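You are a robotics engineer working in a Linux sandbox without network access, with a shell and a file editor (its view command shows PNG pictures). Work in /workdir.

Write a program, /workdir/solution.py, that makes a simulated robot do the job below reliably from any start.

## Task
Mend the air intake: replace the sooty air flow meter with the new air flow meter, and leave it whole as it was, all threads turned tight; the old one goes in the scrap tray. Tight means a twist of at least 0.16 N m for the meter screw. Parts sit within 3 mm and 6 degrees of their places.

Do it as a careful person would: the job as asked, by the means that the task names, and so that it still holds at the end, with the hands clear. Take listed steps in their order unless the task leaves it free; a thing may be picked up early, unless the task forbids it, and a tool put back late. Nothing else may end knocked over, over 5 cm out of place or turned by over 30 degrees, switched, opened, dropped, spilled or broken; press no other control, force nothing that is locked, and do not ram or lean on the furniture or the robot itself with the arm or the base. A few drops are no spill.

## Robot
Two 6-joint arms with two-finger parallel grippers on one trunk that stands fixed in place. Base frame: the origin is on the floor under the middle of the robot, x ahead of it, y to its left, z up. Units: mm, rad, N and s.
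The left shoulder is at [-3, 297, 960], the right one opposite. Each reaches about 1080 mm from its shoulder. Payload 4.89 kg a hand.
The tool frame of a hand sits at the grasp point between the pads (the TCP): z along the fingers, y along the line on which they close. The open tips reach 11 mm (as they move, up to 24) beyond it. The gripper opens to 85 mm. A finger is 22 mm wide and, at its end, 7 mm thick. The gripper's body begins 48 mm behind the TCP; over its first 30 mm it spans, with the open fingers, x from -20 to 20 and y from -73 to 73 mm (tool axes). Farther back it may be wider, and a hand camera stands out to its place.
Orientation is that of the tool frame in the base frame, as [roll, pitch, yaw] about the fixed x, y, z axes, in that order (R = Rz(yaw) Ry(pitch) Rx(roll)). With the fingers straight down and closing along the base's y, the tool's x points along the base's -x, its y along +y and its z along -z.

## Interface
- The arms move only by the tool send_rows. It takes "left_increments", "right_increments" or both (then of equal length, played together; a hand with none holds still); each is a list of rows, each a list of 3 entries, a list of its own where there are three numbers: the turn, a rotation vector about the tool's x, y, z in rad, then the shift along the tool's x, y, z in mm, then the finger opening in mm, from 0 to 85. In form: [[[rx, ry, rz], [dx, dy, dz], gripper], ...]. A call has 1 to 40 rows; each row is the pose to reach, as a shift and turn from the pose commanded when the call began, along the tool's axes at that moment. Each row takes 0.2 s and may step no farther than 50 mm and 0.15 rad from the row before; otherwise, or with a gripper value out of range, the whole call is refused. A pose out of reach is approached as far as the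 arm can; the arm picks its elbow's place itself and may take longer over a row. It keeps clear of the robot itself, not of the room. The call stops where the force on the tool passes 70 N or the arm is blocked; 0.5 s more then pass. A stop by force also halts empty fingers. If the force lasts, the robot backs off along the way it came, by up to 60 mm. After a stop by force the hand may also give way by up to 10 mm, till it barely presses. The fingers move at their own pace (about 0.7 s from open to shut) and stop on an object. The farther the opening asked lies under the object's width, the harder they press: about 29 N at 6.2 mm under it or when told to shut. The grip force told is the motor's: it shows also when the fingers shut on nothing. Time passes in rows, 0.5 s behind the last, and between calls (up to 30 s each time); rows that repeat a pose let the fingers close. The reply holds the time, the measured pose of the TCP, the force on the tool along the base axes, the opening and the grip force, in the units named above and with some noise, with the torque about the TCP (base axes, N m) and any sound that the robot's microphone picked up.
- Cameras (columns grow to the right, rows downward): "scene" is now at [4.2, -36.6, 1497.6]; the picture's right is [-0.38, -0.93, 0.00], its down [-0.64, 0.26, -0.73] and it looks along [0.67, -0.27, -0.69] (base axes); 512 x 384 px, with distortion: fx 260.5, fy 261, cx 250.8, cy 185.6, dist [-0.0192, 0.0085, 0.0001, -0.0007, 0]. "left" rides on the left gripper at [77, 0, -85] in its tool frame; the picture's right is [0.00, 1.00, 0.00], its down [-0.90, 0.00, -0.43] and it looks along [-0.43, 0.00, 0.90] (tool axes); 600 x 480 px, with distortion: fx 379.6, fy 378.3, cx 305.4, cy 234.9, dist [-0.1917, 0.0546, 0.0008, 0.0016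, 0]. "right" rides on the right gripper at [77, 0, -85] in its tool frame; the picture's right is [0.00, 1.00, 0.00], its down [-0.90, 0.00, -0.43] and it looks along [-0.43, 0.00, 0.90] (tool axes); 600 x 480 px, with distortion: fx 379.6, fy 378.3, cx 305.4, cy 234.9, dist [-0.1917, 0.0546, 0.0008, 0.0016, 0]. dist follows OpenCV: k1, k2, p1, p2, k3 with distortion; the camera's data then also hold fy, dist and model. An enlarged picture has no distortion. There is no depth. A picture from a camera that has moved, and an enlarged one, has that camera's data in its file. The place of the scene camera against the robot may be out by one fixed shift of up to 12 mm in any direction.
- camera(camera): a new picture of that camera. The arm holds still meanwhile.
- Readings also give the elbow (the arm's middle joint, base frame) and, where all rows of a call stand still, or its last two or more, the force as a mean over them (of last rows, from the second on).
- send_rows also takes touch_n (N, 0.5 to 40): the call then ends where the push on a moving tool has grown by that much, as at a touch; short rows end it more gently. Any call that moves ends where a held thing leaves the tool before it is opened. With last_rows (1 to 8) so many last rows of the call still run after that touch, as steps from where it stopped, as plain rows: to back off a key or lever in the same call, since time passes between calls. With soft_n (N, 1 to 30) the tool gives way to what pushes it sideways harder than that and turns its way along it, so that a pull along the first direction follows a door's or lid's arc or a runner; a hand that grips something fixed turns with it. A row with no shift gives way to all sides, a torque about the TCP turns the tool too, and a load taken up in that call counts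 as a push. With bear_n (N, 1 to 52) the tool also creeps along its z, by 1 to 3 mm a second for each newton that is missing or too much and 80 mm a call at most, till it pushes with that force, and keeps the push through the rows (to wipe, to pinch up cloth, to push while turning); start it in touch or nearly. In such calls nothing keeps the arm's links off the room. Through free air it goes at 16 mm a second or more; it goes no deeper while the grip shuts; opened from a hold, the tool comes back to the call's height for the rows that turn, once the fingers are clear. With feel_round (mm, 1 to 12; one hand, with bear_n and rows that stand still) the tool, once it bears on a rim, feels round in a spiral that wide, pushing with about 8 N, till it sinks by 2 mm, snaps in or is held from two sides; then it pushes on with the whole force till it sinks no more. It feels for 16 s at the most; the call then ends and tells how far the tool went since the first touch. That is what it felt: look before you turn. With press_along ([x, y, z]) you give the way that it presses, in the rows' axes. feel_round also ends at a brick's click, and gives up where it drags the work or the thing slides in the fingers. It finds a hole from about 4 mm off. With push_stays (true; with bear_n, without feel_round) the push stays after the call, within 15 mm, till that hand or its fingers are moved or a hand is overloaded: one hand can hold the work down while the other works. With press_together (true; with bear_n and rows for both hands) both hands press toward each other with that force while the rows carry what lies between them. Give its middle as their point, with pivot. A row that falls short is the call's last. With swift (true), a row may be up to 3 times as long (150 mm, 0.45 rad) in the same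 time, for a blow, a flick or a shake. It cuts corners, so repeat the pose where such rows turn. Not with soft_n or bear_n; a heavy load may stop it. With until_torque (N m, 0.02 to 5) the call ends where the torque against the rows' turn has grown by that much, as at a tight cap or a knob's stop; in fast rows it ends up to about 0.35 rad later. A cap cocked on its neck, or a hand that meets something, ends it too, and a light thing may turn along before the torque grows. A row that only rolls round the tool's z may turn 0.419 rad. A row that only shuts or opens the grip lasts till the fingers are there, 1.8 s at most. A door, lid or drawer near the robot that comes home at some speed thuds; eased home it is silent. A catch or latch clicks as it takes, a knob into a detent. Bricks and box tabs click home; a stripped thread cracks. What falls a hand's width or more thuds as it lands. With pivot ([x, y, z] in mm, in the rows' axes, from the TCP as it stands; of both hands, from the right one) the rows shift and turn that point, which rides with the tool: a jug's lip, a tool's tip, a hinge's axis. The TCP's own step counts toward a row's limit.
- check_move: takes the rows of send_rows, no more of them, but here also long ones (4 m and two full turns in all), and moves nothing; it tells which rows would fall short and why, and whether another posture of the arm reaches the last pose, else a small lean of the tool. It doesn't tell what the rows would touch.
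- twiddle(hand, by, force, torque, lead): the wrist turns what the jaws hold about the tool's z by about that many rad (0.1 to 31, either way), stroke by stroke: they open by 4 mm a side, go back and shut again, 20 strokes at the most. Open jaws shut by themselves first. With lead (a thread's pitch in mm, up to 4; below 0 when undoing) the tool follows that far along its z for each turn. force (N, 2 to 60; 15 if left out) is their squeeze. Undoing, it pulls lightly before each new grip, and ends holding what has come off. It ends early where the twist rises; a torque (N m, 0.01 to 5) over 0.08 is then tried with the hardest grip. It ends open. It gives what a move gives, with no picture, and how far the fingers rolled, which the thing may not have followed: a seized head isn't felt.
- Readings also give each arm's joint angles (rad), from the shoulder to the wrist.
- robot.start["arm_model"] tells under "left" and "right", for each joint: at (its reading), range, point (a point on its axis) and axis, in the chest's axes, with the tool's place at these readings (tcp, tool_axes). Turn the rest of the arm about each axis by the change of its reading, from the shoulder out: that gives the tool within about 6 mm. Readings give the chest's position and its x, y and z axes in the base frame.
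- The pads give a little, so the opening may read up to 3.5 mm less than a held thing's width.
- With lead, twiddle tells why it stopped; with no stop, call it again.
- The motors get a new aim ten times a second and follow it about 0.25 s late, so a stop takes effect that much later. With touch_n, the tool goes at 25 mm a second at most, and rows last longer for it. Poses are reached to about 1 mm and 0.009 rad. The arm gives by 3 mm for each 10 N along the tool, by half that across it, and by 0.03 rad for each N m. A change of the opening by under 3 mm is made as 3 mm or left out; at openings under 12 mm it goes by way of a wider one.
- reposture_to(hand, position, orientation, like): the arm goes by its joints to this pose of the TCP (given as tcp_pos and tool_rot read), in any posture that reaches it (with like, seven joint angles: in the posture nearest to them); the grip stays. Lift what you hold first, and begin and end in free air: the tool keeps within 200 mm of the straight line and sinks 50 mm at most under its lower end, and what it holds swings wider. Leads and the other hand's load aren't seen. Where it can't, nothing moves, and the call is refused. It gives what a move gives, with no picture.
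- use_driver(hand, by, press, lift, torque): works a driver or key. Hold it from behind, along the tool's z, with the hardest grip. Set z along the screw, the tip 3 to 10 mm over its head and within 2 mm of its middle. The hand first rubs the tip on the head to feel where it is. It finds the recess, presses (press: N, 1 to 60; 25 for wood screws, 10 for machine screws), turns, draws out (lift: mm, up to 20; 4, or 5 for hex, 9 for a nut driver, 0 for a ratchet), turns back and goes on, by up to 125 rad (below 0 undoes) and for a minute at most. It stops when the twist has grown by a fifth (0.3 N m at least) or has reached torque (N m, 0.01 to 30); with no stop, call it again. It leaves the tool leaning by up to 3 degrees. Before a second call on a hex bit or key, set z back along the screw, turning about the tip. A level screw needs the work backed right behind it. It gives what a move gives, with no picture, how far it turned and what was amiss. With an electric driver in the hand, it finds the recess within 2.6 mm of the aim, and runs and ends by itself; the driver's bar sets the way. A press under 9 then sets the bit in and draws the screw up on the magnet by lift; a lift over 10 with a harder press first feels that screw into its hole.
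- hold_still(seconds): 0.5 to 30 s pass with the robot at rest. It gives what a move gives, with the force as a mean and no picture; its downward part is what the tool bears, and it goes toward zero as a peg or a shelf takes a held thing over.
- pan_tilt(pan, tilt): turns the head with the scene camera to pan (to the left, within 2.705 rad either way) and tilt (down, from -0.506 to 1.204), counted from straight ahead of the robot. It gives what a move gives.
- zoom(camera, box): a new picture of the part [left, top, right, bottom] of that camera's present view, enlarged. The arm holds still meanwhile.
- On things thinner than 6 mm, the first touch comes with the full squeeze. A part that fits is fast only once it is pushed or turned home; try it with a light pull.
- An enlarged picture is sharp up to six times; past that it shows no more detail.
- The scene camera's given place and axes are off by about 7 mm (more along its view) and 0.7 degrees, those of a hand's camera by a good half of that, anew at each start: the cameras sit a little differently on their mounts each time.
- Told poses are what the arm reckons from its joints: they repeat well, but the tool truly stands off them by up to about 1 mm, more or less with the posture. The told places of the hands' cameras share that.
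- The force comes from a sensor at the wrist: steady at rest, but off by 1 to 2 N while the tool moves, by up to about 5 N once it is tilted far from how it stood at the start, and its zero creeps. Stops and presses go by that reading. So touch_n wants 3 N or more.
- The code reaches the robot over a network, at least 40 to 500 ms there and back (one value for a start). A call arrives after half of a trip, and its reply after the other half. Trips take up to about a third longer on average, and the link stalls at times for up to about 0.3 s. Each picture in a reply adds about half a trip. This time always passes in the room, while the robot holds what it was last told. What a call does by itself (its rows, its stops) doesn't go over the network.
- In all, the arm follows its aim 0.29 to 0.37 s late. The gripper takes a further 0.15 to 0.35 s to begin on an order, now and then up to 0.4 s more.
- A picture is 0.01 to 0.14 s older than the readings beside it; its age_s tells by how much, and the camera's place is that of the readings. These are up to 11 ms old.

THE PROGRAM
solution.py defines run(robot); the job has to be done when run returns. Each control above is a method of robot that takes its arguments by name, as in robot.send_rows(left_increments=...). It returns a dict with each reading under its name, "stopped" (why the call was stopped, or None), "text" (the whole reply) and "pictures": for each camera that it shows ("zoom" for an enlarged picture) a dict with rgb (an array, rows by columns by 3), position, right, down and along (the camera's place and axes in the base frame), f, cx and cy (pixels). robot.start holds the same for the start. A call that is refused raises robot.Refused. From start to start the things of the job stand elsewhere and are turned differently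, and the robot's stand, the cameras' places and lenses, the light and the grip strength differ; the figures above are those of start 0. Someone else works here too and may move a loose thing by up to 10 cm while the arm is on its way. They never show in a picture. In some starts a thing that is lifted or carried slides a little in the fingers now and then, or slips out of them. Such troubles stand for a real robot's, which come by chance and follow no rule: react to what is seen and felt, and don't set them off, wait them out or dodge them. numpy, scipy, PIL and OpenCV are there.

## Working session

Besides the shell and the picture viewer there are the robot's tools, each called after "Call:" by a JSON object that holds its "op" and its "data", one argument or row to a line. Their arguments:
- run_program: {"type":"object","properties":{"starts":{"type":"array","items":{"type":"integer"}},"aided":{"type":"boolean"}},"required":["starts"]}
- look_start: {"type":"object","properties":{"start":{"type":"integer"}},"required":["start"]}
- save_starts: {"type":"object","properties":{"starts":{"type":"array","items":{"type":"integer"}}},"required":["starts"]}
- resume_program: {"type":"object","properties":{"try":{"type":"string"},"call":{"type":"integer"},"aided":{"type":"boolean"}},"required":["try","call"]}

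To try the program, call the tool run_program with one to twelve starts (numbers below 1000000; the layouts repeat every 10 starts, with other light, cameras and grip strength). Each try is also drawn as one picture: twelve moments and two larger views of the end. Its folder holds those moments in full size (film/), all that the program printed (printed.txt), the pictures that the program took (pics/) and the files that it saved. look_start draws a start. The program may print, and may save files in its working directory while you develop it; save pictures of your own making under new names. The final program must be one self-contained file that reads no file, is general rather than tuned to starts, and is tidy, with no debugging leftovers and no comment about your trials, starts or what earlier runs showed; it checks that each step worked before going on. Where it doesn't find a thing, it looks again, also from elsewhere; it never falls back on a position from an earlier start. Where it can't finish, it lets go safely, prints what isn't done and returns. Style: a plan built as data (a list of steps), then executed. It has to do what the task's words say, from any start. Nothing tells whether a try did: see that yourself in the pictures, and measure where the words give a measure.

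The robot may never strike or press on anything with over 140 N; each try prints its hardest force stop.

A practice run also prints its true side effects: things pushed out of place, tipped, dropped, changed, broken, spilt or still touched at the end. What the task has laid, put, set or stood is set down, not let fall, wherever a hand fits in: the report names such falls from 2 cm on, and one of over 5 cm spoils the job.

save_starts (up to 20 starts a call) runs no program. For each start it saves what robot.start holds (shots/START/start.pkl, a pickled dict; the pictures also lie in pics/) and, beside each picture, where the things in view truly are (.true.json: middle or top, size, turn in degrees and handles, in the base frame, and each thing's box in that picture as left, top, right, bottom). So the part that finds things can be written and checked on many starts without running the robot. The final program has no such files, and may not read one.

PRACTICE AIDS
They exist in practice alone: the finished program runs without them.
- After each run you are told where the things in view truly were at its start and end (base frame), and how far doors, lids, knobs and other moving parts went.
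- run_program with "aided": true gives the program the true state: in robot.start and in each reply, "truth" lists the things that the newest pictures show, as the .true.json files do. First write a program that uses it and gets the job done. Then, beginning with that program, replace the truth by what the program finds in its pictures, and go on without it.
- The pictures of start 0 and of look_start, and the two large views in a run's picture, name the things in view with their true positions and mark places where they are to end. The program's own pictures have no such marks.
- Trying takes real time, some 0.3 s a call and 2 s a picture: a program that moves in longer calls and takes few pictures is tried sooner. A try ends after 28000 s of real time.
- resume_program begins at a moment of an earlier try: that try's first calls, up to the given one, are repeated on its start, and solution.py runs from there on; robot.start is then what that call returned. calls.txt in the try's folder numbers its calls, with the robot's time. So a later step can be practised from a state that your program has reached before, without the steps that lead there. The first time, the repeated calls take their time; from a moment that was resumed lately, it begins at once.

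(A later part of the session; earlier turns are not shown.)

```bash
cd /workdir/dev; cat base.py xtra.py e7.py e8.py e9.py; ls ../runs; cat ../runs/015_start35/printed.txt | cut -c1-260 | head -60
```

```text
import numpy as np, cv2, pickle
from scipy.spatial.transform import Rotation as Rot

def unit(v):
    v = np.asarray(v, float); return v / np.linalg.norm(v)
def rz(a): return Rot.from_rotvec([0, 0, a]).as_matrix()
def down(yaw):
    """fingers down, camera side (tool x) towards yaw"""
    return rz(yaw) @ np.diag([1., -1., -1.])
CAM_P = np.array([77., 0, -85]); CAM_A = unit([-0.4296, 0, 0.9031])

class Arm:
    def __init__(s, robot, side):
        s.robot, s.side = robot, side
        s.take(robot.start); s.open = min(85., s.width)
    def take(s, r):
        s.r = r
        s.p = np.array(r[s.side + '_tcp_pos'], float)
        s.R = Rot.from_euler('xyz', r[s.side + '_tool_rot']).as_matrix()
        s.f = np.array(r[s.side + '_contact_force'], float)
        s.width = r[s.side + '_width']
        s.q = np.array(r[s.side + '_joint angles'])
        return r
    def rows(s, rows, **kw):
        return s.take(s.robot.send_rows(**{s.side + '_increments': rows}, **kw))
    def move(s, p=None, R=None, w=None, step=40., turn=0.14, hold=0, **kw):
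        p = s.p if p is None else np.asarray(p, float); R = s.R if R is None else R
        if w is not None: s.open = float(w)
        while True:
            d = s.R.T @ (p - s.p); rv = Rot.from_matrix(s.R.T @ R).as_rotvec()
            n = max(1, int(np.ceil(max(np.linalg.norm(d) / step, np.linalg.norm(rv) / turn))))
            m = min(n, 40 - hold)
            rows = [[(rv * k / n).tolist(), (d * k / n).tolist(), s.open] for k in range(1, m + 1)]
            r = s.rows(rows + [rows[-1]] * hold, **kw)
            if m == n or r['stopped']: return r
    def look_pose(s, target, dist, yaw, pitch=0.):
        """camera looks at target from dist; pitch = angle of view from straight down"""
        R = down(yaw) @ Rot.from_rotvec([0, np.arctan2(0.4296, 0.9031) - pitch, 0]).as_matrix()
        c = np.asarray(target, float) - dist * (R @ CAM_A)
        return c - R @ CAM_P, R
    def pic(s):
        return s.robot.camera(camera=s.side)['pictures'][s.side]
    def zoom(s, box):
        return s.robot.zoom(camera=s.side, box=[float(b) for b in box])['pictures']['zoom']
def truth(r, name):
    return [t for t in r['truth'] if t['name'] == name]
def tilted(yaw, tilt):
    """fingers point down and outward towards yaw (deg); camera on the near side / below"""
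    return down(np.radians(yaw) + np.pi) @ Rot.from_rotvec([0, -np.radians(tilt), 0]).as_matrix()
def tilted_up(yaw, tilt):
    """same with the camera on the far side / above"""
    return tilted(yaw, tilt) @ rz(np.pi)
def show(A, tag):
    r = A.r
    extra = {k: v for k, v in r.items() if k not in ('text', 'pictures', 'truth', 'arm_model', 'clock') and not k.startswith(('left_', 'right_', 'chest', 'head', 'left joints', 'right joints')) and v is not None}
    print(f"[{r['clock']}] {tag}: {A.side} p={A.p} rpy={np.degrees(r[A.side+'_tool_rot']).round(1)} f={A.f} m={r[A.side+'_moment']} w={A.width} g={r[A.side+'_finger_force']}", extra)
def aim(A, target, half):
    c = A.p + A.R @ CAM_P
    d = A.R.T @ (np.array(target) - c)
    x = d[1] / (d @ CAM_A); y = d @ np.array([-0.9031, 0, -0.4296]) / (d @ CAM_A)
    k = 1 - .1917 * (x * x + y * y) + .0546 * (x * x + y * y) ** 2
    u, v = 305 + 380 * x * k, 235 + 380 * y * k; h = 380 * half / (d @ CAM_A)
    return A.zoom([max(0, u - h), max(0, v - h * .8), min(600, u + h), min(480, v + h * .8)])
def tell(robot, cam, *names):
    for t in robot.camera(camera=cam).get('truth', []):
        if t['name'] in names: print('   truth', t)

import pickle, time
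rad = math.radians
np.set_printoptions(suppress=True, precision=2)
def show(A, tag):
    r = A.reply
    extra = {k[:30]: v for k, v in r.items() if k not in ('text', 'pictures', 'truth', 'arm_model', 'clock') and not k.startswith(('left_', 'right_', 'chest', 'head', 'left joints', 'right joints')) and v is not None}
    print(f"[{r['clock']}] {tag}: {A.side[0]} p={A.p} q7={A.q[5]:.2f} f={A.force} m={A.moment} w={A.width}", extra or '')
def aimz(A, target, half):
    CA = np.array([-0.4296, 0, 0.9031])
    c = A.p + A.R @ CAMERA_AT
    d = A.R.T @ (np.array(target) - c)
    x = d[1] / (d @ CA); y = d @ np.array([-0.9031, 0, -0.4296]) / (d @ CA)
    k = 1 - .1917 * (x * x + y * y) + .0546 * (x * x + y * y) ** 2
    u, v = 305 + 380 * x * k, 235 + 380 * y * k; h = 380 * half / (d @ CA)
    return A.robot.zoom(camera=A.side, box=[float(b) for b in [max(0, u - h), max(0, v - h * .8), min(600, u + h), min(480, v + h * .8)]])['pictures']['zoom']
def tell(robot, cam, *names):
    for t in robot.camera(camera=cam).get('truth', []):
        if t['name'] in names and 'centre' in t: print('   truth', t['name'], t['centre'], t['yaw'], t['tilt'], t['foot_top_z'])
def patch_start(robot):
    if 'arm_model' not in robot.start:
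        robot.start['arm_model'] = ARM_MODEL
ARM_MODEL = {'left': {'at': [0.55484, 0.18623, 0.0, 1.41424, 1.60047, 1.57062, 0.55519], 'range': [[-2.96706, 2.96706], [-1.65806, 1.95477], [0.0, 0.0], [0.03491, 2.86234], [-1.15192, 4.76475], [-2.96706, 2.96706], [-3.05433, 3.05433]], 'point': [[60.0, 420.0, 0.0], [-12.7, 302.7, 0.0], [-12.7, 302.7, 0.0], [123.2, 372.6, 417.6], [456.3, 166.2, 406.0], [389.4, 58.2, 406.0], [474.3, 5.5, 306.0]], 'axis': [[0.0, 0.0, -1.0], [0.5268, 0.85, 0.0], [0.0, 0.0, 0.0], [0.5268, 0.85, 0.0], [-0.5268, -0.85, 0.0], [0.85, -0.5268, -0.0001], [0.0001, 0.0001, 1.0]], 'slides': [False, False, False, False, False, False, False], 'tcp': [474.3, 5.5, 163.9], 'tool_axes': [[-1.0, -0.0004, 0.0001], [-0.0004, 1.0, -0.0001], [-0.0001, -0.0001, -1.0]]}, 'right': {'at': [-0.37263, -0.3564, 0.0, 1.99753, 1.64183, 1.57167, -0.37298], 'range': [[-2.96706, 2.96706], [-1.65806, 1.95477], [0.0, 0.0], [0.03491, 2.86234], [-1.15192, 4.76475], [-2.96706, 2.96706], [-3.05433, 3.05433]], 'point': [[60.0, -420.0, 0.0], [110.2, -291.5, 0.0], [110.2, -291.5, 0.0], [-75.5, -359.5, 398.3], [288.7, -501.9, 370.7], [334.9, -383.6, 370.7], [428.1, -420.1, 270.8]], 'axis': [[0.0, 0.0, 1.0], [0.3641, 0.9314, 0.0], [0.0, 0.0, 0.0], [0.3641, 0.9314, 0.0], [-0.3641, -0.9314, 0.0], [-0.9314, 0.3641, -0.0006], [0.0002, -0.001, -1.0]], 'slides': [False, False, False, False, False, False, False], 'tcp': [428.1, -420.2, 128.7], 'tool_axes': [[-1.0, -0.0003, -0.0002], [-0.0003, 1.0, -0.001], [0.0002, -0.001, -1.0]]}}
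import time
def run(robot):
    L, R = Arm(robot, 'left'), Arm(robot, 'right'); R.open = 0; L.open = 40
    def rel(d, rv=(0, 0, 0), n=1, **kw):
        p0, R0 = R.p, R.R
        R.rows([[list(map(float, rv)), list(map(float, d)), 0]] * n, **kw)
        print('cmd', d, rv, n, '-> moved', (R0.T @ (R.p - p0)).round(2), Rot.from_matrix(R0.T @ R.R).as_rotvec().round(4))
    for i in range(3): rel((0, 0, 0))
    for d in (.1, .1, .2, .2, .3, -.3, .5, -.5, 1, -1, 2, -2, 5, -5): rel((d, 0, 0))
    for d in (.3, -.3, .3, -.3): rel((0, d, 0), n=3)
    for d in (.002, -.002, .01, -.01): rel((0, 0, 0), (d, 0, 0))
    for d in (.3, -.3, .3, -.3): rel((0, d, 0), touch_n=5)
    S = [799, -247.7]
    print(R.q)
    Rv = R.R @ rz(0)
    Rv = down(np.arctan2(R.R[1, 0], R.R[0, 0])) @ rz(2.3 - R.q[6])
    R.move([S[0], S[1], 975], Rv); print(R.q)
    goal = np.array([S[0], S[1], 847 + 104.4 + 2]); R.move(goal, Rv, step=10); R.move(goal, Rv)
    z = lambda a, dz: [[0, 0, float(a)], [0, 0, float(dz)], 0]
    for k in range(7):
        t = time.time()
        R.rows([z(0, 0)] * 2, bear_n=6); show(R, 'bear')
        R.rows([z(-a, 0) for a in np.linspace(0, 1.5 * np.pi, 13)[1:]] + [z(-1.5 * np.pi, 0)] * 2, bear_n=8); show(R, 'turned')
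        R.rows([z(0.03, 0), z(.03, -7), z(.03, -7)] + [z(a, -7) for a in np.linspace(0.03, 1.5 * np.pi + .03, 13)[1:]] + [z(1.5 * np.pi + .03, -7), z(1.5 * np.pi + .03, -3)]); show(R, 'back'); print('real', time.time() - t)
        tell(robot, 'right', 'meter screw')
def run(robot):
    print('arm_model' in robot.start); patch_start(robot)
    L, R = Arm(robot, 'left'), Arm(robot, 'right'); R.opening = 0.
    print('fk', R.chain.forward(R.q)[0] - R.p, turn_of(R.chain.forward(R.q)[1].T @ R.R), 'sign', R.chain.forward(R.q)[3][5] @ R.R[:, 2])
    S = [799, -247.7]
    Rv = facing(yaw_of(-R.R[:, 0])) @ rz(2.3 - R.q[5])
    R.go([S[0], S[1], 975], Rv); show(R, 'over')
    goal = np.array([S[0], S[1], 847 + 104.4 + 2]); R.go(goal, Rv, step=10)
    z = lambda a, dz: (np.array([0, 0, a]), np.array([0, 0, dz]))
    A = 1.5 * np.pi
    for k in range(8):
        t = time.time()
        R.send([z(0, 0)] * 2, bear_n=6); show(R, 'bear')
        R.send([z(-a, 0) for a in np.linspace(0, A, 13)[1:]] + [z(-A, 0)] * 2, bear_n=8); show(R, 'turned')
        R.send([z(0.0, -8), z(.0, -8)] + [z(a, -8) for a in np.linspace(0.0, A, 13)[1:]] + [z(A, -8), z(A, -3)]); show(R, 'back')
        for t in robot.camera(camera='right')['truth']:
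            if t['name'] == 'meter screw' and t['centre'][0] < 810: print('      ', t['yaw'], t['foot_top_z'])
def run(robot):
    L, R = Arm(robot, 'left'), Arm(robot, 'right'); R.opening = 0.
    R.rise(40, step=10)
    H = np.array([485., 31, 845])   # tip
    Rl = facing(rad(-45), rad(65))
    G = H + [0, 0, 37] - 8 * Rl[:, 2]
    P = G - 90 * heading(rad(-45)) + [0, 0, 100]; q = L.chain.posture(P, facing(rad(-45))); print(q, L.q)
    L.call('reposture_to', hand='left', position=P.tolist(), orientation=Rotation.from_matrix(facing(rad(-45))).as_euler('xyz').tolist(), like=np.insert(q, 2, 0).tolist()); L.opening = 30.
    L.go(G - 90 * heading(rad(-45)), Rl); show(L, 'wait'); print(L.q)
    R.go(H + [0, 0, 170], facing(rad(45))); R.go(H + [0, 0, 104]); robot.camera(camera='left')
    L.go(G, step=20); L.grip(0); show(L, 'shut'); R.grip(45); show(R, 'open'); R.rise(70); robot.camera(camera='left')
    M = np.array([810.5, -270.7, 835]); my = heading(rad(45))
    Rm = facing(rad(-45))
    R.go(M + 8.25 * my + [0, 0, 130], Rm, opening=60); aimz(R, M + [0, 0, 10], 45)
    R.go(M + 8.25 * my + [0, 0, 4 + 22], step=10); show(R, 'at')
    R.grip(0); show(R, 'grip'); robot.camera(camera='right')
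    for k in range(6):
        R.move(R.aim_p + [0, 0, 2], step=1); show(R, 'pull')
    R.rise(55, step=5); show(R, 'out'); aimz(R, R.p - [0, 0, 45], 45); tell(robot, 'right', 'meter screw', 'sooty air flow meter')
    R.rise(20); R.go(R.aim_p + [-40, 40, 0]); aimz(R, M, 40)
    hole = np.array([626, -110, 790]) + 35 * my
    R.go(hole + 8.25 * my + [0, 0, 26 + 44 + 15]); aimz(R, hole + [0, 0, 10], 45); robot.camera(camera='left')
002_start1
003_start0
004_start1
004_start2
004_start3
004_start4
004_start5
004_start6
004_start7
004_start8
004_start9
005_start5
006_start5
007_start5
008_start5
009_start5
010_start5
011_start5
012_start5
013_start16
013_start2
013_start4
013_start5
014_start20
014_start21
014_start22
014_start23
014_start24
014_start25
014_start26
014_start27
014_start28
014_start29
015_start35
[   0    0.0] ==== 0 look over the bench
[   4    4.2] survey [] -> None {'bench': P([ 628.09 -119.93  740.77] y0.0 t0.0), 'stand': P([ 628.09 -119.93  740.77] y135.2 t0.0), 'intake': P([ 806.25 -279.34  835.77] y-42.1 t0.0), 'leaflet': P([ 976.89 -193.79  740.77] y-47.9 t0.0), 'tray': P([ 908.83 -49
[   4    4.2] ==== 1 calibrate the hand's camera
[  18   33.5] calibrate [] -> None mount [ 0.08  0.54 -0.06] [-1.92  0.87  2.3 ] {'bench': P([ 625.58 -109.48  739.88] y0.0 t0.0), 'stand': P([ 625.58 -109.48  739.88] y135.2 t0.0), 'intake': P([ 813.17 -267.72  834.88] y-42.1 t0.0), 'leaflet': P([ 985.77 -182
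[  18   33.5] ==== 2 find the old meter in the intake
[  22   44.0]   see_screws [P([ 813.17 -267.72  834.88] y-42.1 t0.0), 20.00] -> [[[ 798.74 -247.22  844.89], [ 822.25 -293.18  845.31]], [V, V]]  
[  22   44.0] find_seat [] -> P([ 812.96 -268.43  834.88] y-44.8 t0.0)  
[  22   44.0] ==== 3 stand the new meter in the meter stand
[  30   57.1] find_loose [new meter] -> P([ 511.54 -127.99  754.13] y-25.6 t81.5)  cpu 3.3
[  30   57.1]      shares [0.77, 0.47, 0.5, 0.77, 0.36, 0.34]
[  30   57.1] choose_meter_grasp [] -> G(w28.0 z[ 0.   -0.71 -0.71] y[1. 0. 0.])  cpu 1.1
[  32   66.0]   still_there [new meter] -> True  
[  32   66.0]        shares [0.9]
[  33   69.7]   feel [P([ 496.74 -154.4   771.06] y69.3 t143.0), 6.00, 5.00] -> -0.25 r p=[ 496.4 -154.4  770.6] f=[0.2 0.6 1.3] m=[-0.14  0.12 -0.03] w=42.5 q5=2.12 
[  34   71.4]   grip [0.00] -> 28.00 r p=[ 496.4 -154.4  770.7] f=[-0.2  0.2  1.8] m=[-0.09  0.08 -0.02] w=28.0 q5=2.12 
[  34   71.4] take [new meter, G(w28.0 z[ 0.   -0.71 -0.71] y[1. 0. 0.])] -> None  
[  35   75.1] feel [P([ 496.59 -154.4   835.88] y69.3 t142.9), 15.00, 5.00] -> -0.22 r p=[ 497.2 -154.3  836.1] f=[0.  0.3 0.5] m=[-0.08  0.08 -0.04] w=28.0 q5=2.12 
[  37   77.9] find_standing [stand] -> P([ 625.64 -108.81  739.88] y135.1 t0.0)  
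[  39   87.3] feel [P([640.71 -89.28 821.36] y-150.0 t135.0), 5.00, 3.00] -> 1.14 r p=[641.  -89.3 822.5] f=[-0.1 -0.3  5.3] m=[0.02 0.19 0.  ] w=28.0 q5=-0.20 
[  40   89.0]   grip [42.00] -> 42.00 r p=[641.  -89.3 821.6] f=[-0.9 -0.3  2. ] m=[-0.03  0.14 -0.03] w=42.0 q5=-0.20 
[  41   90.9] let_go [] -> None  
[  98  206.3] find_loose RAISED the new meter is not to be found
[  98  206.3]      shares [0.0, 0.0, 0.0, 0.0, 0.0, 0.0, 0.06, 0.03, 0.07, 0.04, 0.06, 0.04, 0.14, 0.08, 0.08, 0.06, 0.03, 0.02, 0.07, 0.07, 0.1, 0.09, 0.08, 0.07, 0.06, 0.06, 0.03, 0.04, 0.1, 0.05, 0.15, 0.09, 0.17, 0.19, 0.14, 0.11]
stand the new meter in the meter stand: the new meter is not to be found
[  98  206.3] recover [] -> None  
[ 151  329.5] find_loose RAISED the new meter is not to be found
[ 151  329.5]      shares [0.0, 0.0, 0.0, 0.0, 0.0, 0.0, 0.08, 0.04, 0.07, 0.05, 0.11, 0.06, 0.03, 0.04, 0.02, 0.04, 0.06, 0.07, 0.1, 0.07, 0.07, 0.06, 0.07, 0.1, 0.02, 0.02, 0.04, 0.04, 0.03, 0.02]
stand the new meter in the meter stand: the new meter is not to be found
[ 151  329.5] recover [] -> None  
[ 214  462.4] find_loose RAISED the new meter is not to be found
[ 214  462.4]      shares [0.07, 0.03, 0.08, 0.06, 0.05, 0.03, 0.0, 0.0, 0.0, 0.0, 0.0, 0.0, 0.0, 0.0, 0.0, 0.0, 0.0, 0.0, 0.0, 0.0, 0.0, 0.0, 0.0, 0.0, 0.07, 0.06, 0.04, 0.04, 0.09, 0.07, 0.07, 0.04, 0.09, 0.07, 0.08, 0.04, 0.08, 0.09, 0.05, 0.06, 0.08, 0.06]
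stand the new meter in the meter stand: the new meter is not to be found
[ 214  462.4] recover [] -> None  
[ 267  569.8] find_loose RAISED the new meter is not to be found
[ 267  569.8]      shares [0.0, 0.0, 0.0, 0.0, 0.0, 0.0, 0.07, 0.03, 0.07, 0.04, 0.09, 0.02, 0.03, 0.05, 0.13, 0.04, 0.03, 0.03, 0.09, 0.04, 0.08, 0.07, 0.05, 0.05, 0.03, 0.01, 0.02, 0.04, 0.02, 0.02]
stand the new meter in the meter stand: the new meter is not to be found
[ 267  569.8] recover [] -> None  
[ 267  569.8] FAILED stand the new meter in the meter stand
[ 267  569.8] end
```

```bash
cd /workdir; ls runs/015_start35 runs/015_start35/film; ls shots | head -30; python3 - <<'E'
import json,glob
f=sorted(glob.glob('/workdir/shots/*/pics/*scene.true.json'))
print(f[:3])
for t in json.load(open(f[0])): print(t)
E
```

```text
runs/015_start35:
calls.txt
film
film.png
pics
printed.txt
solution.py
state0.pkl
state1.pkl
state2.pkl
state3.pkl

runs/015_start35/film:
00_0s.png
01_44s.png
02_71s.png
03_114s.png
04_158s.png
05_190s.png
06_249s.png
07_296s.png
08_377s.png
09_493s.png
10_524s.png
11_570s.png
0
1
10
11
12
13
14
15
16
17
18
19
2
3
4
5
6
7
8
9
['/workdir/shots/0/pics/000_scene.true.json', '/workdir/shots/1/pics/000_scene.true.json', '/workdir/shots/10/pics/000_scene.true.json']
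time_s
things
```

```bash
cd /workdir; python3 - <<'E'
import json,glob
for s in (0,5):
  for t in json.load(open(f'/workdir/shots/{s}/pics/000_scene.true.json'))['things']: print(t)
  print()
for s in range(10):
  print(s, [(t['name'][:12], t.get('centre'), t.get('yaw'), t.get('tilt')) for t in json.load(open(f'/workdir/shots/{s}/pics/000_scene.true.json'))['things'] if 'screw' != t['name'][-5:]])
E
```

```text
{'name': 'new air flow meter', 'centre': [630.0, -182.0, 777.0], 'size': [62.0, 45.0, 62.0], 'yaw': 97.0, 'tilt': 3, 'foot_top_z': [744.0, 810.0], 'box': [210, 198, 228, 209]}
{'name': 'meter screw', 'centre': [799.0, -247.0, 837.0], 'size': [9.0, 9.0, 15.0], 'yaw': -45.0, 'tilt': 0, 'foot_top_z': [830.0, 845.0]}
{'name': 'meter screw', 'centre': [822.0, -293.0, 837.0], 'size': [9.0, 9.0, 15.0], 'yaw': -45.0, 'tilt': 0, 'foot_top_z': [830.0, 845.0]}
{'name': 'sooty air flow meter', 'centre': [816.0, -265.0, 822.0], 'size': [62.0, 45.0, 62.0], 'yaw': -45.0, 'tilt': 0, 'foot_top_z': [791.0, 853.0], 'box': [218, 154, 232, 165]}
{'name': 'scrap tray', 'top': [926.0, -513.0, 744.0], 'size': [134.0, 104.0], 'yaw': -47.0}
{'name': 'meter stand', 'centre': [615.0, -119.0, 765.0], 'size': [84.0, 140.0, 50.0], 'yaw': -34.0, 'tilt': 0, 'foot_top_z': [740.0, 790.0], 'box': [180, 202, 227, 235]}
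{'name': 'leaflet', 'centre': [929.0, -25.0, 873.0], 'size': [420.0, 193.0, 265.0], 'yaw': -29.0, 'tilt': 0, 'foot_top_z': [740.0, 1005.0], 'box': [110, 95, 199, 215]}

{'name': 'new air flow meter', 'centre': [517.0, -116.0, 757.0], 'size': [62.0, 45.0, 62.0], 'yaw': -26.0, 'tilt': 81, 'foot_top_z': [727.0, 787.0], 'box': [221, 214, 242, 229]}
{'name': 'meter screw', 'centre': [799.0, -248.0, 837.0], 'size': [9.0, 9.0, 15.0], 'yaw': -45.0, 'tilt': 0, 'foot_top_z': [830.0, 845.0]}
{'name': 'meter screw', 'centre': [822.0, -294.0, 837.0], 'size': [9.0, 9.0, 15.0], 'yaw': -45.0, 'tilt': 0, 'foot_top_z': [830.0, 845.0]}
{'name': 'sooty air flow meter', 'centre': [816.0, -265.0, 822.0], 'size': [62.0, 45.0, 62.0], 'yaw': -45.0, 'tilt': 0, 'foot_top_z': [791.0, 853.0], 'box': [242, 132, 257, 143]}
{'name': 'scrap tray', 'top': [902.0, -478.0, 744.0], 'size': [134.0, 104.0], 'yaw': -45.0}
{'name': 'meter stand', 'centre': [626.0, -110.0, 765.0], 'size': [84.0, 140.0, 50.0], 'yaw': -45.0, 'tilt': 0, 'foot_top_z': [740.0, 790.0], 'box': [197, 175, 245, 215]}

0 [('new air flow', [630.0, -182.0, 777.0], 97.0, 3), ('sooty air fl', [816.0, -265.0, 822.0], -45.0, 0), ('scrap tray', None, -47.0, None), ('meter stand', [615.0, -119.0, 765.0], -34.0, 0), ('leaflet', [929.0, -25.0, 873.0], -29.0, 0)]
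1 [('new air flow', [713.0, -68.0, 776.0], -2.0, 4), ('sooty air fl', [816.0, -265.0, 822.0], -45.0, 0), ('scrap tray', None, -71.0, None), ('meter stand', [663.0, -60.0, 765.0], -20.0, 0)]
2 [('new air flow', [893.0, 51.0, 755.0], -134.0, 66), ('sooty air fl', [887.0, -194.0, 822.0], -45.0, 0), ('scrap tray', None, -33.0, None), ('meter stand', [772.0, 24.0, 765.0], -38.0, 0)]
3 [('new air flow', [646.0, -178.0, 757.0], -123.0, 81), ('sooty air fl', [851.0, -230.0, 822.0], -45.0, 0), ('scrap tray', None, -59.0, None), ('meter stand', [653.0, -57.0, 765.0], -34.0, 0)]
4 [('new air flow', [706.0, -135.0, 757.0], 83.0, 81), ('sooty air fl', [851.0, -230.0, 822.0], -45.0, 0), ('scrap tray', None, -49.0, None), ('meter stand', [661.0, -74.0, 765.0], -45.0, 0), ('leaflet', [947.0, 54.0, 873.0], -46.0, 0)]
5 [('new air flow', [517.0, -116.0, 757.0], -26.0, 81), ('sooty air fl', [816.0, -265.0, 822.0], -45.0, 0), ('scrap tray', None, -45.0, None), ('meter stand', [626.0, -110.0, 765.0], -45.0, 0)]
6 [('new air flow', [571.0, -18.0, 757.0], -1.0, 81), ('sooty air fl', [816.0, -265.0, 822.0], -45.0, 0), ('scrap tray', None, -10.0, None), ('meter stand', [626.0, -110.0, 765.0], -45.0, 0), ('leaflet', [911.0, 22.0, 873.0], -35.0, 0)]
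7 [('new air flow', [667.0, -105.0, 757.0], -103.0, 81), ('sooty air fl', [887.0, -195.0, 822.0], -45.0, 0), ('scrap tray', None, -37.0, None), ('meter stand', [726.0, -33.0, 765.0], -72.0, 0)]
8 [('new air flow', [627.0, 10.0, 776.0], 152.0, 5), ('sooty air fl', [816.0, -265.0, 822.0], -45.0, 0), ('scrap tray', None, -43.0, None), ('meter stand', [655.0, -33.0, 765.0], -50.0, 0)]
9 [('new air flow', [609.0, -209.0, 757.0], -41.0, 81), ('sooty air fl', [816.0, -265.0, 822.0], -45.0, 0), ('scrap tray', None, -63.0, None), ('meter stand', [626.0, -110.0, 765.0], -45.0, 0)]
```

View /workdir/runs/015_start35/film.png

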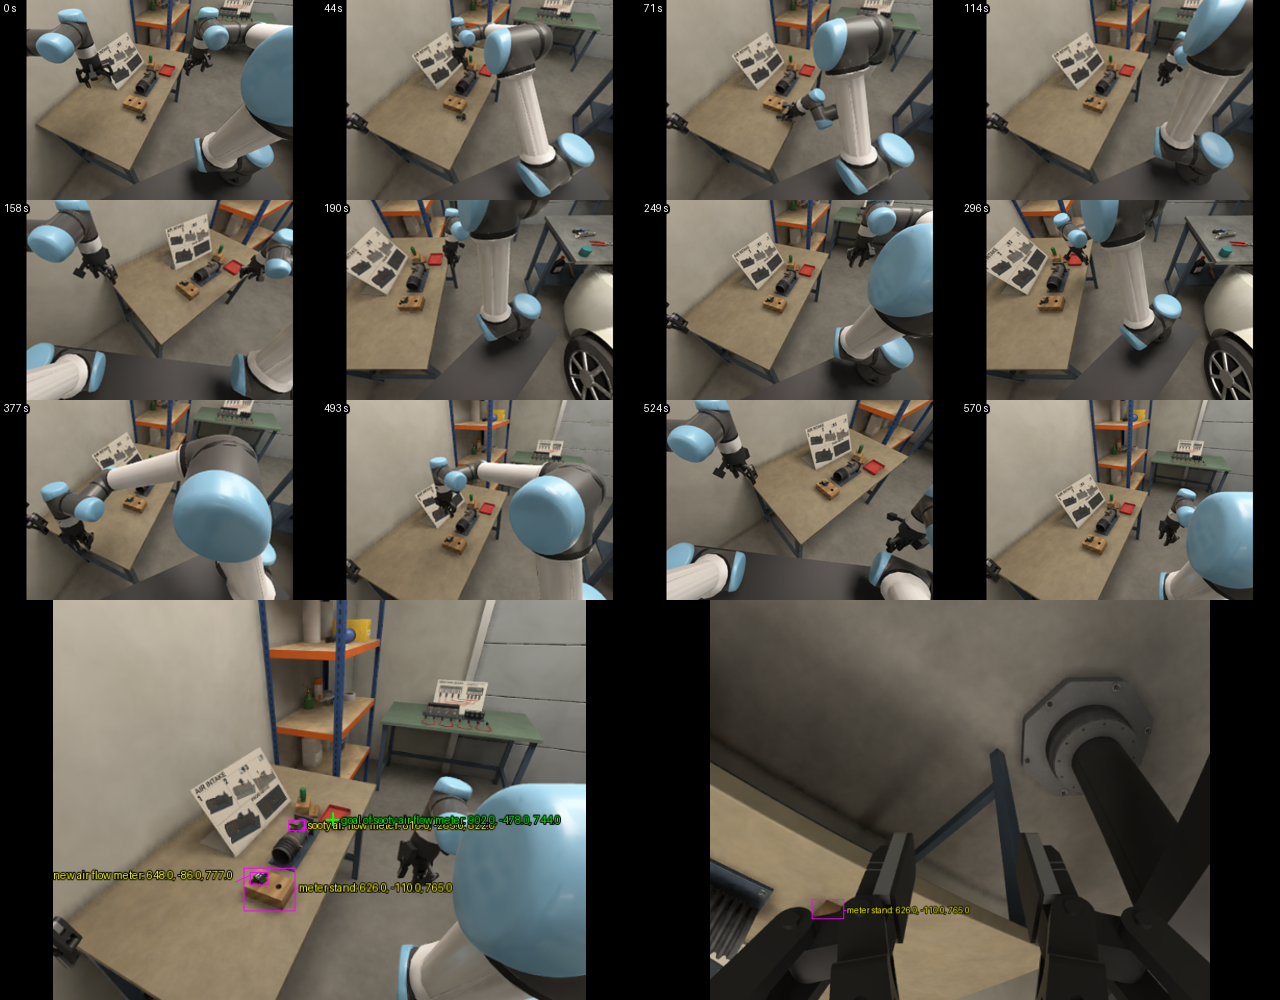

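```bash
cd /workdir; cat dev/e4.py dev/e5.py dev/e6.py; for r in 007 008 009 011 012; do echo "== $r"; cut -c1-330 runs/${r}_start5/printed.txt | head -42; done
```

```text
def run(robot):
    L, R = Arm(robot, 'left'), Arm(robot, 'right')
    H = np.array([520., 20, 0])
    yawL = -45
    aL = np.array([np.cos(np.radians(yawL)), np.sin(np.radians(yawL)), 0])
    L.move(H + [0, 0, 1000] - 130 * aL, tilted_up(yawL, 0) @ rz(0.01), w=40); show(L, 'prep')
    L.move(H + [0, 0, 940] - 130 * aL, tilted_up(yawL, 90)); show(L, 'prep'); print(L.q)
    D = np.array([1010., -366, 848])
    Rg = tilted(-27, 25)
    g = D - 10 * Rg[:, 2]
    R.move([g[0] - 60, g[1], 1000], Rg, w=55); show(R, 'above')
    R.move(g - 60 * Rg[:, 2]); R.pic()
    R.move(g, step=10); R.move(g); show(R, 'at')
    R.move(w=0, hold=3); show(R, 'shut'); R.pic()
    R.move(R.p + [0, 0, 70], step=8); show(R, 'lift'); tell(robot, 'scene', 'green screwdriver', 'tool stand')
    R.move(R.p + [-100, 0, 60]); show(R, 'lift')
    # handle point to H, z=1005 -> blade 902..958
    Rh = tilted(45, 25)
    R.move(H + [0, 0, 1005] - 10 * Rh[:, 2], Rh); R.move(H + [0, 0, 1005] - 10 * Rh[:, 2], Rh); show(R, 'at H')
    R.pic(); L.pic(); tell(robot, 'left', 'green screwdriver')
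    L.move(H + [0, 0, 943] - 8 * aL, step=20); L.move(H + [0, 0, 943] - 8 * aL); show(L, 'at blade'); L.pic()
    L.move(w=0, hold=3); show(L, 'shut'); R.take(L.r); show(R, '')
    R.move(w=50, hold=3); show(R, 'open'); tell(robot, 'left', 'green screwdriver')
    Rv = tilted(45 - 0, 0)
    R.move(H + [0, 0, 1060], Rv); R.pic()
    R.move(H + [0, 0, 1005], Rv, step=10); R.move(H + [0, 0, 1005], Rv); show(R, 'at'); L.pic()
    R.move(w=0, hold=3); show(R, 'shut'); L.take(R.r); show(L, '')
    L.move(w=40, hold=3); R.take(L.r); show(R, 'free'); L.move(L.p - 40 * aL); tell(robot, 'left', 'green screwdriver'); R.pic()
    robot.camera(camera='scene')
def run(robot):
    L, R = Arm(robot, 'left'), Arm(robot, 'right'); R.open = 0; L.open = 40
    L.move(L.p + [-60, 100, 50])
    Rv = tilted(45, 0)
    for S in ([799, -247.7], [822, -293.7]):
        R.move([S[0], S[1], 990], Rv); show(R, 'above')
        goal = np.array([S[0], S[1], 845 + 104.4 + 6])
        for i in range(4):
            R.move(goal, Rv, step=10); print('   err', (R.p - goal).round(2), Rot.from_matrix(R.R @ Rv.T).as_rotvec().round(4))
        aim(R, [S[0], S[1], 845], 25)
        for i in range(3):
            r = R.take(robot.use_driver(hand='right', by=-80, press=10, lift=4)); show(R, 'undo')
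            print([l for l in r['text'].split('\n') if not l.startswith(('left', 'right_', 'chest', 'head'))])
            aim(R, [S[0], S[1], 845], 25)
            tell(robot, 'right', 'meter screw', 'green screwdriver')
            break
        R.move(R.p + [0, 0, 25], step=5); aim(R, [S[0], S[1], 845], 25)
import time
def run(robot):
    L, R = Arm(robot, 'left'), Arm(robot, 'right'); R.open = 0; L.open = 40
    Rv = tilted(45, 0)
    for S in ([822, -293.7],):
        goal = np.array([S[0], S[1], 847 + 104.4 + 6])
        R.move(goal, Rv, step=10); R.move(goal, Rv, step=10)
        for i in range(5):
            t = time.time()
            r = R.take(robot.use_driver(hand='right', by=-80, press=10, lift=4)); show(R, 'undo'); print('real', time.time() - t)
            print([l for l in r['text'].split('\n') if not l.startswith(('left', 'right_', 'chest', 'head'))])
            aim(R, [S[0], S[1], 848], 20)
            tell(robot, 'right', 'meter screw', 'green screwdriver')
            R.move(R.p + [0, 0, 3])
        R.move(R.p + [0, 0, 25], step=5); aim(R, [S[0], S[1], 848], 20)
== 007
[58.3] above: right p=[ 799.8 -246.4  991.5] rpy=[-1.798e+02 -1.000e-01 -1.350e+02] f=[-0.2 -0.1  0.5] m=[-0.01, -0.06, -0.01] w=26.9 g=39.6 {}
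   err [ 0.1 -0.4  0.6] [-0.004  -0.0011 -0.0018]
   err [ 0.2 -0.1 -1. ] [0.0054 0.0026 0.0052]
   err [ 0.2 -0.1  0.1] [0.0025 0.0025 0.0052]
   err [ 0.  -0.1 -0.1] [ 0.001  -0.0061 -0.0028]
[130.5] undo: right p=[ 798.7 -248.4  953.1] rpy=[179.9  -0.2 -33.7] f=[ 0.1  0.3 -0.3] m=[-0.05, -0.01, -0.01] w=26.9 g=39.5 {'turned': -14.521}
['clock: 130.5', 'turned: -14.521']
   truth {'name': 'meter screw', 'centre': [799.0, -248.0, 839.0], 'size': [9.0, 9.0, 15.0], 'yaw': 61.0, 'tilt': 0, 'foot_top_z': [832.0, 847.0]}
   truth {'name': 'meter screw', 'centre': [822.0, -294.0, 837.0], 'size': [9.0, 9.0, 15.0], 'yaw': -45.0, 'tilt': 0, 'foot_top_z': [830.0, 845.0]}
   truth {'name': 'green screwdriver', 'centre': [799.0, -248.0, 912.0], 'size': [31.0, 27.0, 126.0], 'yaw': 146.0, 'tilt': 0, 'foot_top_z': [849.0, 975.0]}
[137.3] above: right p=[ 822.5 -293.6  989.7] rpy=[ 1.800e+02 -1.000e-01 -1.349e+02] f=[-0.2  0.  -0.4] m=[0.0, -0.03, -0.03] w=26.9 g=39.6 {}
   err [0.5 0.  0.6] [-0.001   0.0018  0.0022]
   err [-0.6  0.3 -0.5] [-0.001   0.0018  0.0022]
   err [ 0.4 -0.1  0.4] [-0.001   0.0018 -0.0068]
   err [-0.8 -0.9  0. ] [ 0.0038 -0.0061  0.0002]
[198.7] undo: right p=[ 821.1 -294.1  952.4] rpy=[-179.9   -0.3  -48.4] f=[-0.1  0.1 -0.3] m=[-0.05, -0.03, -0.02] w=26.9 g=40.1 {'turned': -14.172}
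['clock: 198.7', 'turned: -14.172']
   truth {'name': 'meter screw', 'centre': [822.0, -294.0, 839.0], 'size': [9.0, 9.0, 15.0], 'yaw': 45.0, 'tilt': 0, 'foot_top_z': [832.0, 847.0]}
   truth {'name': 'green screwdriver', 'centre': [821.0, -293.0, 912.0], 'size': [31.0, 27.0, 126.0], 'yaw': 132.0, 'tilt': 0, 'foot_top_z': [849.0, 975.0]}
== 008
[259.2] undo: right p=[ 822.  -294.3  954.5] rpy=[-179.7   -0.4  -40.6] f=[-0.4 -0.3 -0.1] m=[0.05, -0.07, -0.03] w=26.9 g=39.8 {'turned': -3.142}
real 70.1876106262207
['clock: 259.2', 'turned: -3.142']
   truth {'name': 'meter screw', 'centre': [822.0, -294.0, 840.0], 'size': [9.0, 9.0, 15.0], 'yaw': 138.0, 'tilt': 0, 'foot_top_z': [833.0, 848.0]}
   truth {'name': 'green screwdriver', 'centre': [822.0, -294.0, 914.0], 'size': [31.0, 27.0, 126.0], 'yaw': 139.0, 'tilt': 1, 'foot_top_z': [850.0, 977.0]}
[317.1] undo: right p=[ 821.5 -294.4  954.6] rpy=[-179.9   -0.5  -46.1] f=[-0.6 -0.3 -0.8] m=[0.05, -0.09, -0.03] w=26.9 g=39.7 {'turned': -2.967}
real 73.22553992271423
['clock: 317.1', 'turned: -2.967']
   truth {'name': 'meter screw', 'centre': [822.0, -294.0, 841.0], 'size': [9.0, 9.0, 15.0], 'yaw': -138.0, 'tilt': 0, 'foot_top_z': [834.0, 849.0]}
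   truth {'name': 'green screwdriver', 'centre': [822.0, -294.0, 914.0], 'size': [31.0, 27.0, 126.0], 'yaw': 134.0, 'tilt': 1, 'foot_top_z': [851.0, 977.0]}
[372.4] undo: right p=[ 820.8 -294.1  956.2] rpy=[-179.8   -0.5  -41.6] f=[-0.1 -0.4 -0.7] m=[0.06, -0.01, -0.03] w=26.9 g=39.2 {'turned': -3.142}
real 71.17010378837585
['clock: 372.4', 'turned: -3.142']
   truth {'name': 'meter screw', 'centre': [822.0, -294.0, 842.0], 'size': [9.0, 9.0, 15.0], 'yaw': -48.0, 'tilt': 0, 'foot_top_z': [835.0, 850.0]}
   truth {'name': 'green screwdriver', 'centre': [821.0, -293.0, 915.0], 'size': [31.0, 27.0, 126.0], 'yaw': 138.0, 'tilt': 1, 'foot_top_z': [852.0, 978.0]}
[434.5] undo: right p=[ 821.3 -294.   955.8] rpy=[-179.9   -0.2  -46.5] f=[-0.3  0.   0. ] m=[0.01, -0.08, -0.02] w=26.9 g=40.1 {'stopped': 'it comes no further out', 'turned': -9.442}
real 71.51601552963257
['clock: 434.5', 'turned: -9.442', 'stopped: it comes no further out']
   truth {'name': 'meter screw', 'centre': [822.0, -294.0, 842.0], 'size': [9.0, 9.0, 15.0], 'yaw': -47.0, 'tilt': 0, 'foot_top_z': [835.0, 850.0]}
   truth {'name': 'green screwdriver', 'centre': [822.0, -293.0, 915.0], 'size': [31.0, 27.0, 126.0], 'yaw': 133.0, 'tilt': 0, 'foot_top_z': [852.0, 978.0]}
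[495.5] undo: right p=[ 821.  -294.1  955.2] rpy=[-1.798e+02 -1.000e-01 -4.100e+01] f=[-0.5  0.1 -0.1] m=[0.0, -0.09, -0.02] w=26.9 g=39.8 {'stopped': 'it comes no further out', 'turned': -9.617}
real 73.3289680480957
['clock: 495.5', 'turned: -9.617', 'stopped: it comes no further out']
   truth {'name': 'meter screw', 'centre': [822.0, -294.0, 842.0], 'size': [9.0, 9.0, 15.0], 'yaw': -41.0, 'tilt': 0, 'foot_top_z': [835.0, 850.0]}
   truth {'name': 'green screwdriver', 'centre': [821.0, -293.0, 914.0], 'size': [31.0, 27.0, 126.0], 'yaw': 139.0, 'tilt': 0, 'foot_top_z': [851.0, 978.0]}
== 009
cmd (0, 0, 0) (0, 0, 0) 1 -> moved [-0.   0.   0.1] [0. 0. 0.]
cmd (0, 0, 0) (0, 0, 0) 1 -> moved [0. 0. 0.] [0. 0. 0.]
cmd (0, 0, 0) (0, 0, 0) 1 -> moved [0. 0. 0.] [0. 0. 0.]
cmd (0.1, 0, 0) (0, 0, 0) 1 -> moved [0. 0. 0.] [0. 0. 0.]
cmd (0.1, 0, 0) (0, 0, 0) 1 -> moved [0. 0. 0.] [0. 0. 0.]
cmd (0.2, 0, 0) (0, 0, 0) 1 -> moved [0. 0. 0.] [0. 0. 0.]
cmd (0.2, 0, 0) (0, 0, 0) 1 -> moved [0. 0. 0.] [0. 0. 0.]
cmd (0.3, 0, 0) (0, 0, 0) 1 -> moved [0. 0. 0.] [0. 0. 0.]
cmd (-0.3, 0, 0) (0, 0, 0) 1 -> moved [0. 0. 0.] [0. 0. 0.]
cmd (0.5, 0, 0) (0, 0, 0) 1 -> moved [ 0.87 -0.22  0.2 ] [0. 0. 0.]
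cmd (-0.5, 0, 0) (0, 0, 0) 1 -> moved [-0.59  0.38 -0.4 ] [0. 0. 0.]
cmd (1, 0, 0) (0, 0, 0) 1 -> moved [ 1.23 -0.41  0.3 ] [0. 0. 0.]
cmd (-1, 0, 0) (0, 0, 0) 1 -> moved [-1.3   0.33 -0.6 ] [0. 0. 0.]
cmd (2, 0, 0) (0, 0, 0) 1 -> moved [2.04 0.21 0.3 ] [0. 0. 0.]
cmd (-2, 0, 0) (0, 0, 0) 1 -> moved [-2.23 -0.58  0.4 ] [0. 0. 0.]
cmd (5, 0, 0) (0, 0, 0) 1 -> moved [ 4.72  0.4  -0.19] [0. 0. 0.]
cmd (-5, 0, 0) (0, 0, 0) 1 -> moved [-4.49  0.33 -0.01] [0. 0. 0.]
cmd (0, 0.3, 0) (0, 0, 0) 3 -> moved [-0.08  0.07 -0.  ] [0. 0. 0.]
cmd (0, -0.3, 0) (0, 0, 0) 3 -> moved [0. 0. 0.] [0. 0. 0.]
cmd (0, 0.3, 0) (0, 0, 0) 3 -> moved [0. 0. 0.] [0. 0. 0.]
cmd (0, -0.3, 0) (0, 0, 0) 3 -> moved [0. 0. 0.] [0. 0. 0.]
cmd (0, 0, 0) (0.002, 0, 0) 1 -> moved [0. 0. 0.] [0. 0. 0.]
cmd (0, 0, 0) (-0.002, 0, 0) 1 -> moved [0. 0. 0.] [0. 0. 0.]
cmd (0, 0, 0) (0.01, 0, 0) 1 -> moved [-0.09  0.21  0.3 ] [ 0.012  0.003 -0.   ]
cmd (0, 0, 0) (-0.01, 0, 0) 1 -> moved [ 0.08 -0.21  0.1 ] [-0.012 -0.003  0.   ]
cmd (0, 0.3, 0) (0, 0, 0) 1 -> moved [ 0.07  0.08 -0.  ] [0. 0. 0.]
cmd (0, -0.3, 0) (0, 0, 0) 1 -> moved [0. 0. 0.] [0. 0. 0.]
cmd (0, 0.3, 0) (0, 0, 0) 1 -> moved [-0.07 -0.08  0.  ] [0. 0. 0.]
cmd (0, -0.3, 0) (0, 0, 0) 1 -> moved [ 0.07  0.08 -0.  ] [0. 0. 0.]
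[-0.012  0.693  0.     1.037  1.733  1.569 -2.436]
[ 0.016  0.682  0.     1.063  1.747  1.569 -3.06 ]
[542.5] bear: right p=[ 810.7 -271.1  975.5] rpy=[179.6  -0.5  -3.3] f=[-0.3  0.  -0.1] m=[-0.03, -0.06, 0.0] w=26.9 g=39.5 {}
[543.7] turned: right p=[ 810.7 -271.1  975.3] rpy=[179.6  -0.5  -3.3] f=[-0.2  0.1 -0.3] m=[-0.03, -0.06, 0.0] w=26.9 g=39.4 {'right hand out of reach, approached as far as the arm can': 'row 1 (row 1: joint 6 at its end (1 is at the shoulder); short by 0.0 mm and 0.401 rad)'}
[548.1] back: right p=[ 811.2 -271.4  977.8] rpy=[179.6   0.3  85.1] f=[ 0.3  1.1 -0.2] m=[-0.15, 0.06, 0.01] w=26.9 g=39.8 {}
real 7.918306589126587
   truth {'name': 'meter screw', 'centre': [799.0, -248.0, 839.0], 'size': [9.0, 9.0, 15.0], 'yaw': 61.0, 'tilt': 0, 'foot_top_z': [832.0, 847.0]}
   truth {'name': 'meter screw', 'centre': [822.0, -294.0, 842.0], 'size': [9.0, 9.0, 15.0], 'yaw': -41.0, 'tilt': 0, 'foot_top_z': [835.0, 850.0]}
[549.9] bear: right p=[ 811.5 -271.4  973.3] rpy=[179.6   0.3  84.7] f=[-0.4  0.3  0.6] m=[-0.04, -0.04, 0.0] w=26.9 g=39.2 {}
[554.0] turned: right p=[ 812.1 -271.8  956.8] rpy=[179.8  -0.4  -4.8] f=[-0.6  0.2  7.8] m=[-0.04, -0.08, -0.01] w=26.9 g=39.5 {}
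[558.4] back: right p=[ 811.6 -271.7  956.8] rpy=[179.8   0.3  83.2] f=[-0.3  0.2  2. ] m=[-0.04, -0.01, 0.01] w=26.9 g=40.4 {}
real 12.343708038330078
   truth {'name': 'meter screw', 'centre': [799.0, -248.0, 839.0], 'size': [9.0, 9.0, 15.0], 'yaw': 61.0, 'tilt': 0, 'foot_top_z': [832.0, 847.0]}
== 011
Traceback (most recent call last):
  File "solution.py", line 256, in run
    L.go(G - 90 * heading(rad(-45)) + [0, 0, 100], facing(rad(-45), 0), opening=30)
    ~~~~^^^^^^^^^^^^^^^^^^^^^^^^^^^^^^^^^^^^^^^^^^^^^^^^^^^^^^^^^^^^^^^^^^^^^^^^^^^
  File "solution.py", line 213, in go
    raise Trouble(f"the {self.side} arm does not reach {np.round(p)}")
<run_path>.Trouble: the left arm does not reach [416. 100. 985.]
== 012
[ 0.45  0.    1.98  1.98  1.57 -0.34] [-0.19  0.53  2.79  4.58  0.62  2.88]
[600.7] wait: l p=[415.9 100.1 885.5] q7=-0.31 f=[-0.7 -4.2 -3.5] m=[-0.05 -0.42  0.66] w=30.0 
[ 0.15  0.72  2.7   4.45  1.01 -0.31]
[611.9] shut: l p=[480.1  36.5 885.6] q7=-0.21 f=[ 0.1 -3.6 -3.4] m=[ 0.05 -0.29  0.68] w=5.7 
[613.5] open: r p=[485.6  30.6 949.5] q7=-0.19 f=[0.1 0.1 1.1] m=[-0.01 -0.01  0.  ] w=44.7 
[622.3] at: r p=[ 816.6 -264.5  861.6] q7=0.81 f=[-0.7 -0.1  1.1] m=[ 0.   -0.12  0.  ] w=60.9 
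[624.7] grip: r p=[ 816.9 -263.9  862. ] q7=0.81 f=[0.7 2.7 0.8] m=[ 0.17 -0.19 -0.01] w=39.9 
[626.6] pull: r p=[ 816.9 -263.8  862. ] q7=0.81 f=[ 1.5  2.8 -0.9] m=[ 0.05 -0.15 -0.02] w=39.9 
[627.9] pull: r p=[ 816.9 -263.9  862. ] q7=0.81 f=[ 2.   2.9 -4.8] m=[ 0.08 -0.23 -0.01] w=39.9 
[629.3] pull: r p=[ 817.1 -264.   863.6] q7=0.81 f=[ 2.6  2.6 -6.6] m=[ 0.14 -0.25  0.  ] w=39.9 
[630.6] pull: r p=[ 817.1 -264.1  865.3] q7=0.81 f=[ 3.2  2.5 -6.7] m=[ 0.19 -0.2   0.01] w=39.9 
[632.0] pull: r p=[ 816.9 -264.1  867.4] q7=0.81 f=[ 2.6  2.9 -7.1] m=[ 0.13 -0.28 -0.02] w=39.9 
[633.5] pull: r p=[ 817.  -263.9  869.7] q7=0.81 f=[ 2.8  2.6 -7.1] m=[ 0.2  -0.23 -0.02] w=39.9 
[637.9] out: r p=[ 817.6 -263.5  924.8] q7=0.81 f=[-0.4  0.8  0.2] m=[-0.12 -0.11 -0.01] w=39.9 
   truth meter screw [799.0, -247.0, 900.0] 47.0 1 [892.0, 908.0]
   truth meter screw [823.0, -293.0, 900.0] -41.0 1 [892.0, 908.0]
   truth sooty air flow meter [816.0, -264.0, 885.0] -45.0 0 [853.0, 916.0]
```

```bash
cd /workdir; ls runs/007_start5/pics runs/006_start5/pics runs/012_start5/pics | grep -v json; cat dev/mont.py
```

```text
runs/006_start5/pics:
000_left.png
000_right.png
000_scene.png
007_right.png
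012_right.png
014_scene.png
019_right.png
020_left.png
021_left.png
025_left.png
029_left.png
031_right.png
035_left.png
040_left.png
041_right.png
042_scene.png

runs/007_start5/pics:
043_scene.png
051_zoom.png
054_zoom.png
055_right.png
057_zoom.png
064_zoom.png
067_zoom.png
068_right.png
070_zoom.png

runs/012_start5/pics:
144_right.png
150_left.png
155_left.png
157_zoom.png
161_right.png
170_zoom.png
171_right.png
174_zoom.png
176_zoom.png
177_left.png
import sys
from PIL import Image, ImageDraw
def mont(files, out, cols=3, w=600):
    ims=[Image.open(f).convert('RGB') for f in files]
    ims=[m.resize((w,int(m.height*w/m.width)),Image.LANCZOS) if m.width!=w else m for m in ims]
    h=max(m.height for m in ims); rows=(len(ims)+cols-1)//cols
    W=Image.new('RGB',(w*min(cols,len(ims)),h*rows))
    for i,m in enumerate(ims):
        ImageDraw.Draw(m).text((3,3),'/'.join(files[i].split('/')[-3::2]),fill=(255,255,0))
        W.paste(m,((i%cols)*w,(i//cols)*h))
    W.save(out)
if __name__=='__main__':
    mont(sys.argv[3:],'/workdir/pics/m.png',int(sys.argv[1]),int(sys.argv[2]))
```

```bash
cd /workdir; python3 dev/mont.py 3 500 runs/006_start5/pics/041_right.png runs/007_start5/pics/051_zoom.png runs/007_start5/pics/057_zoom.png runs/006_start5/pics/019_right.png runs/012_start5/pics/155_left.png runs/012_start5/pics/161_right.png runs/012_start5/pics/170_zoom.png runs/012_start5/pics/174_zoom.png runs/012_start5/pics/176_zoom.png
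```

```text
(no output)
```

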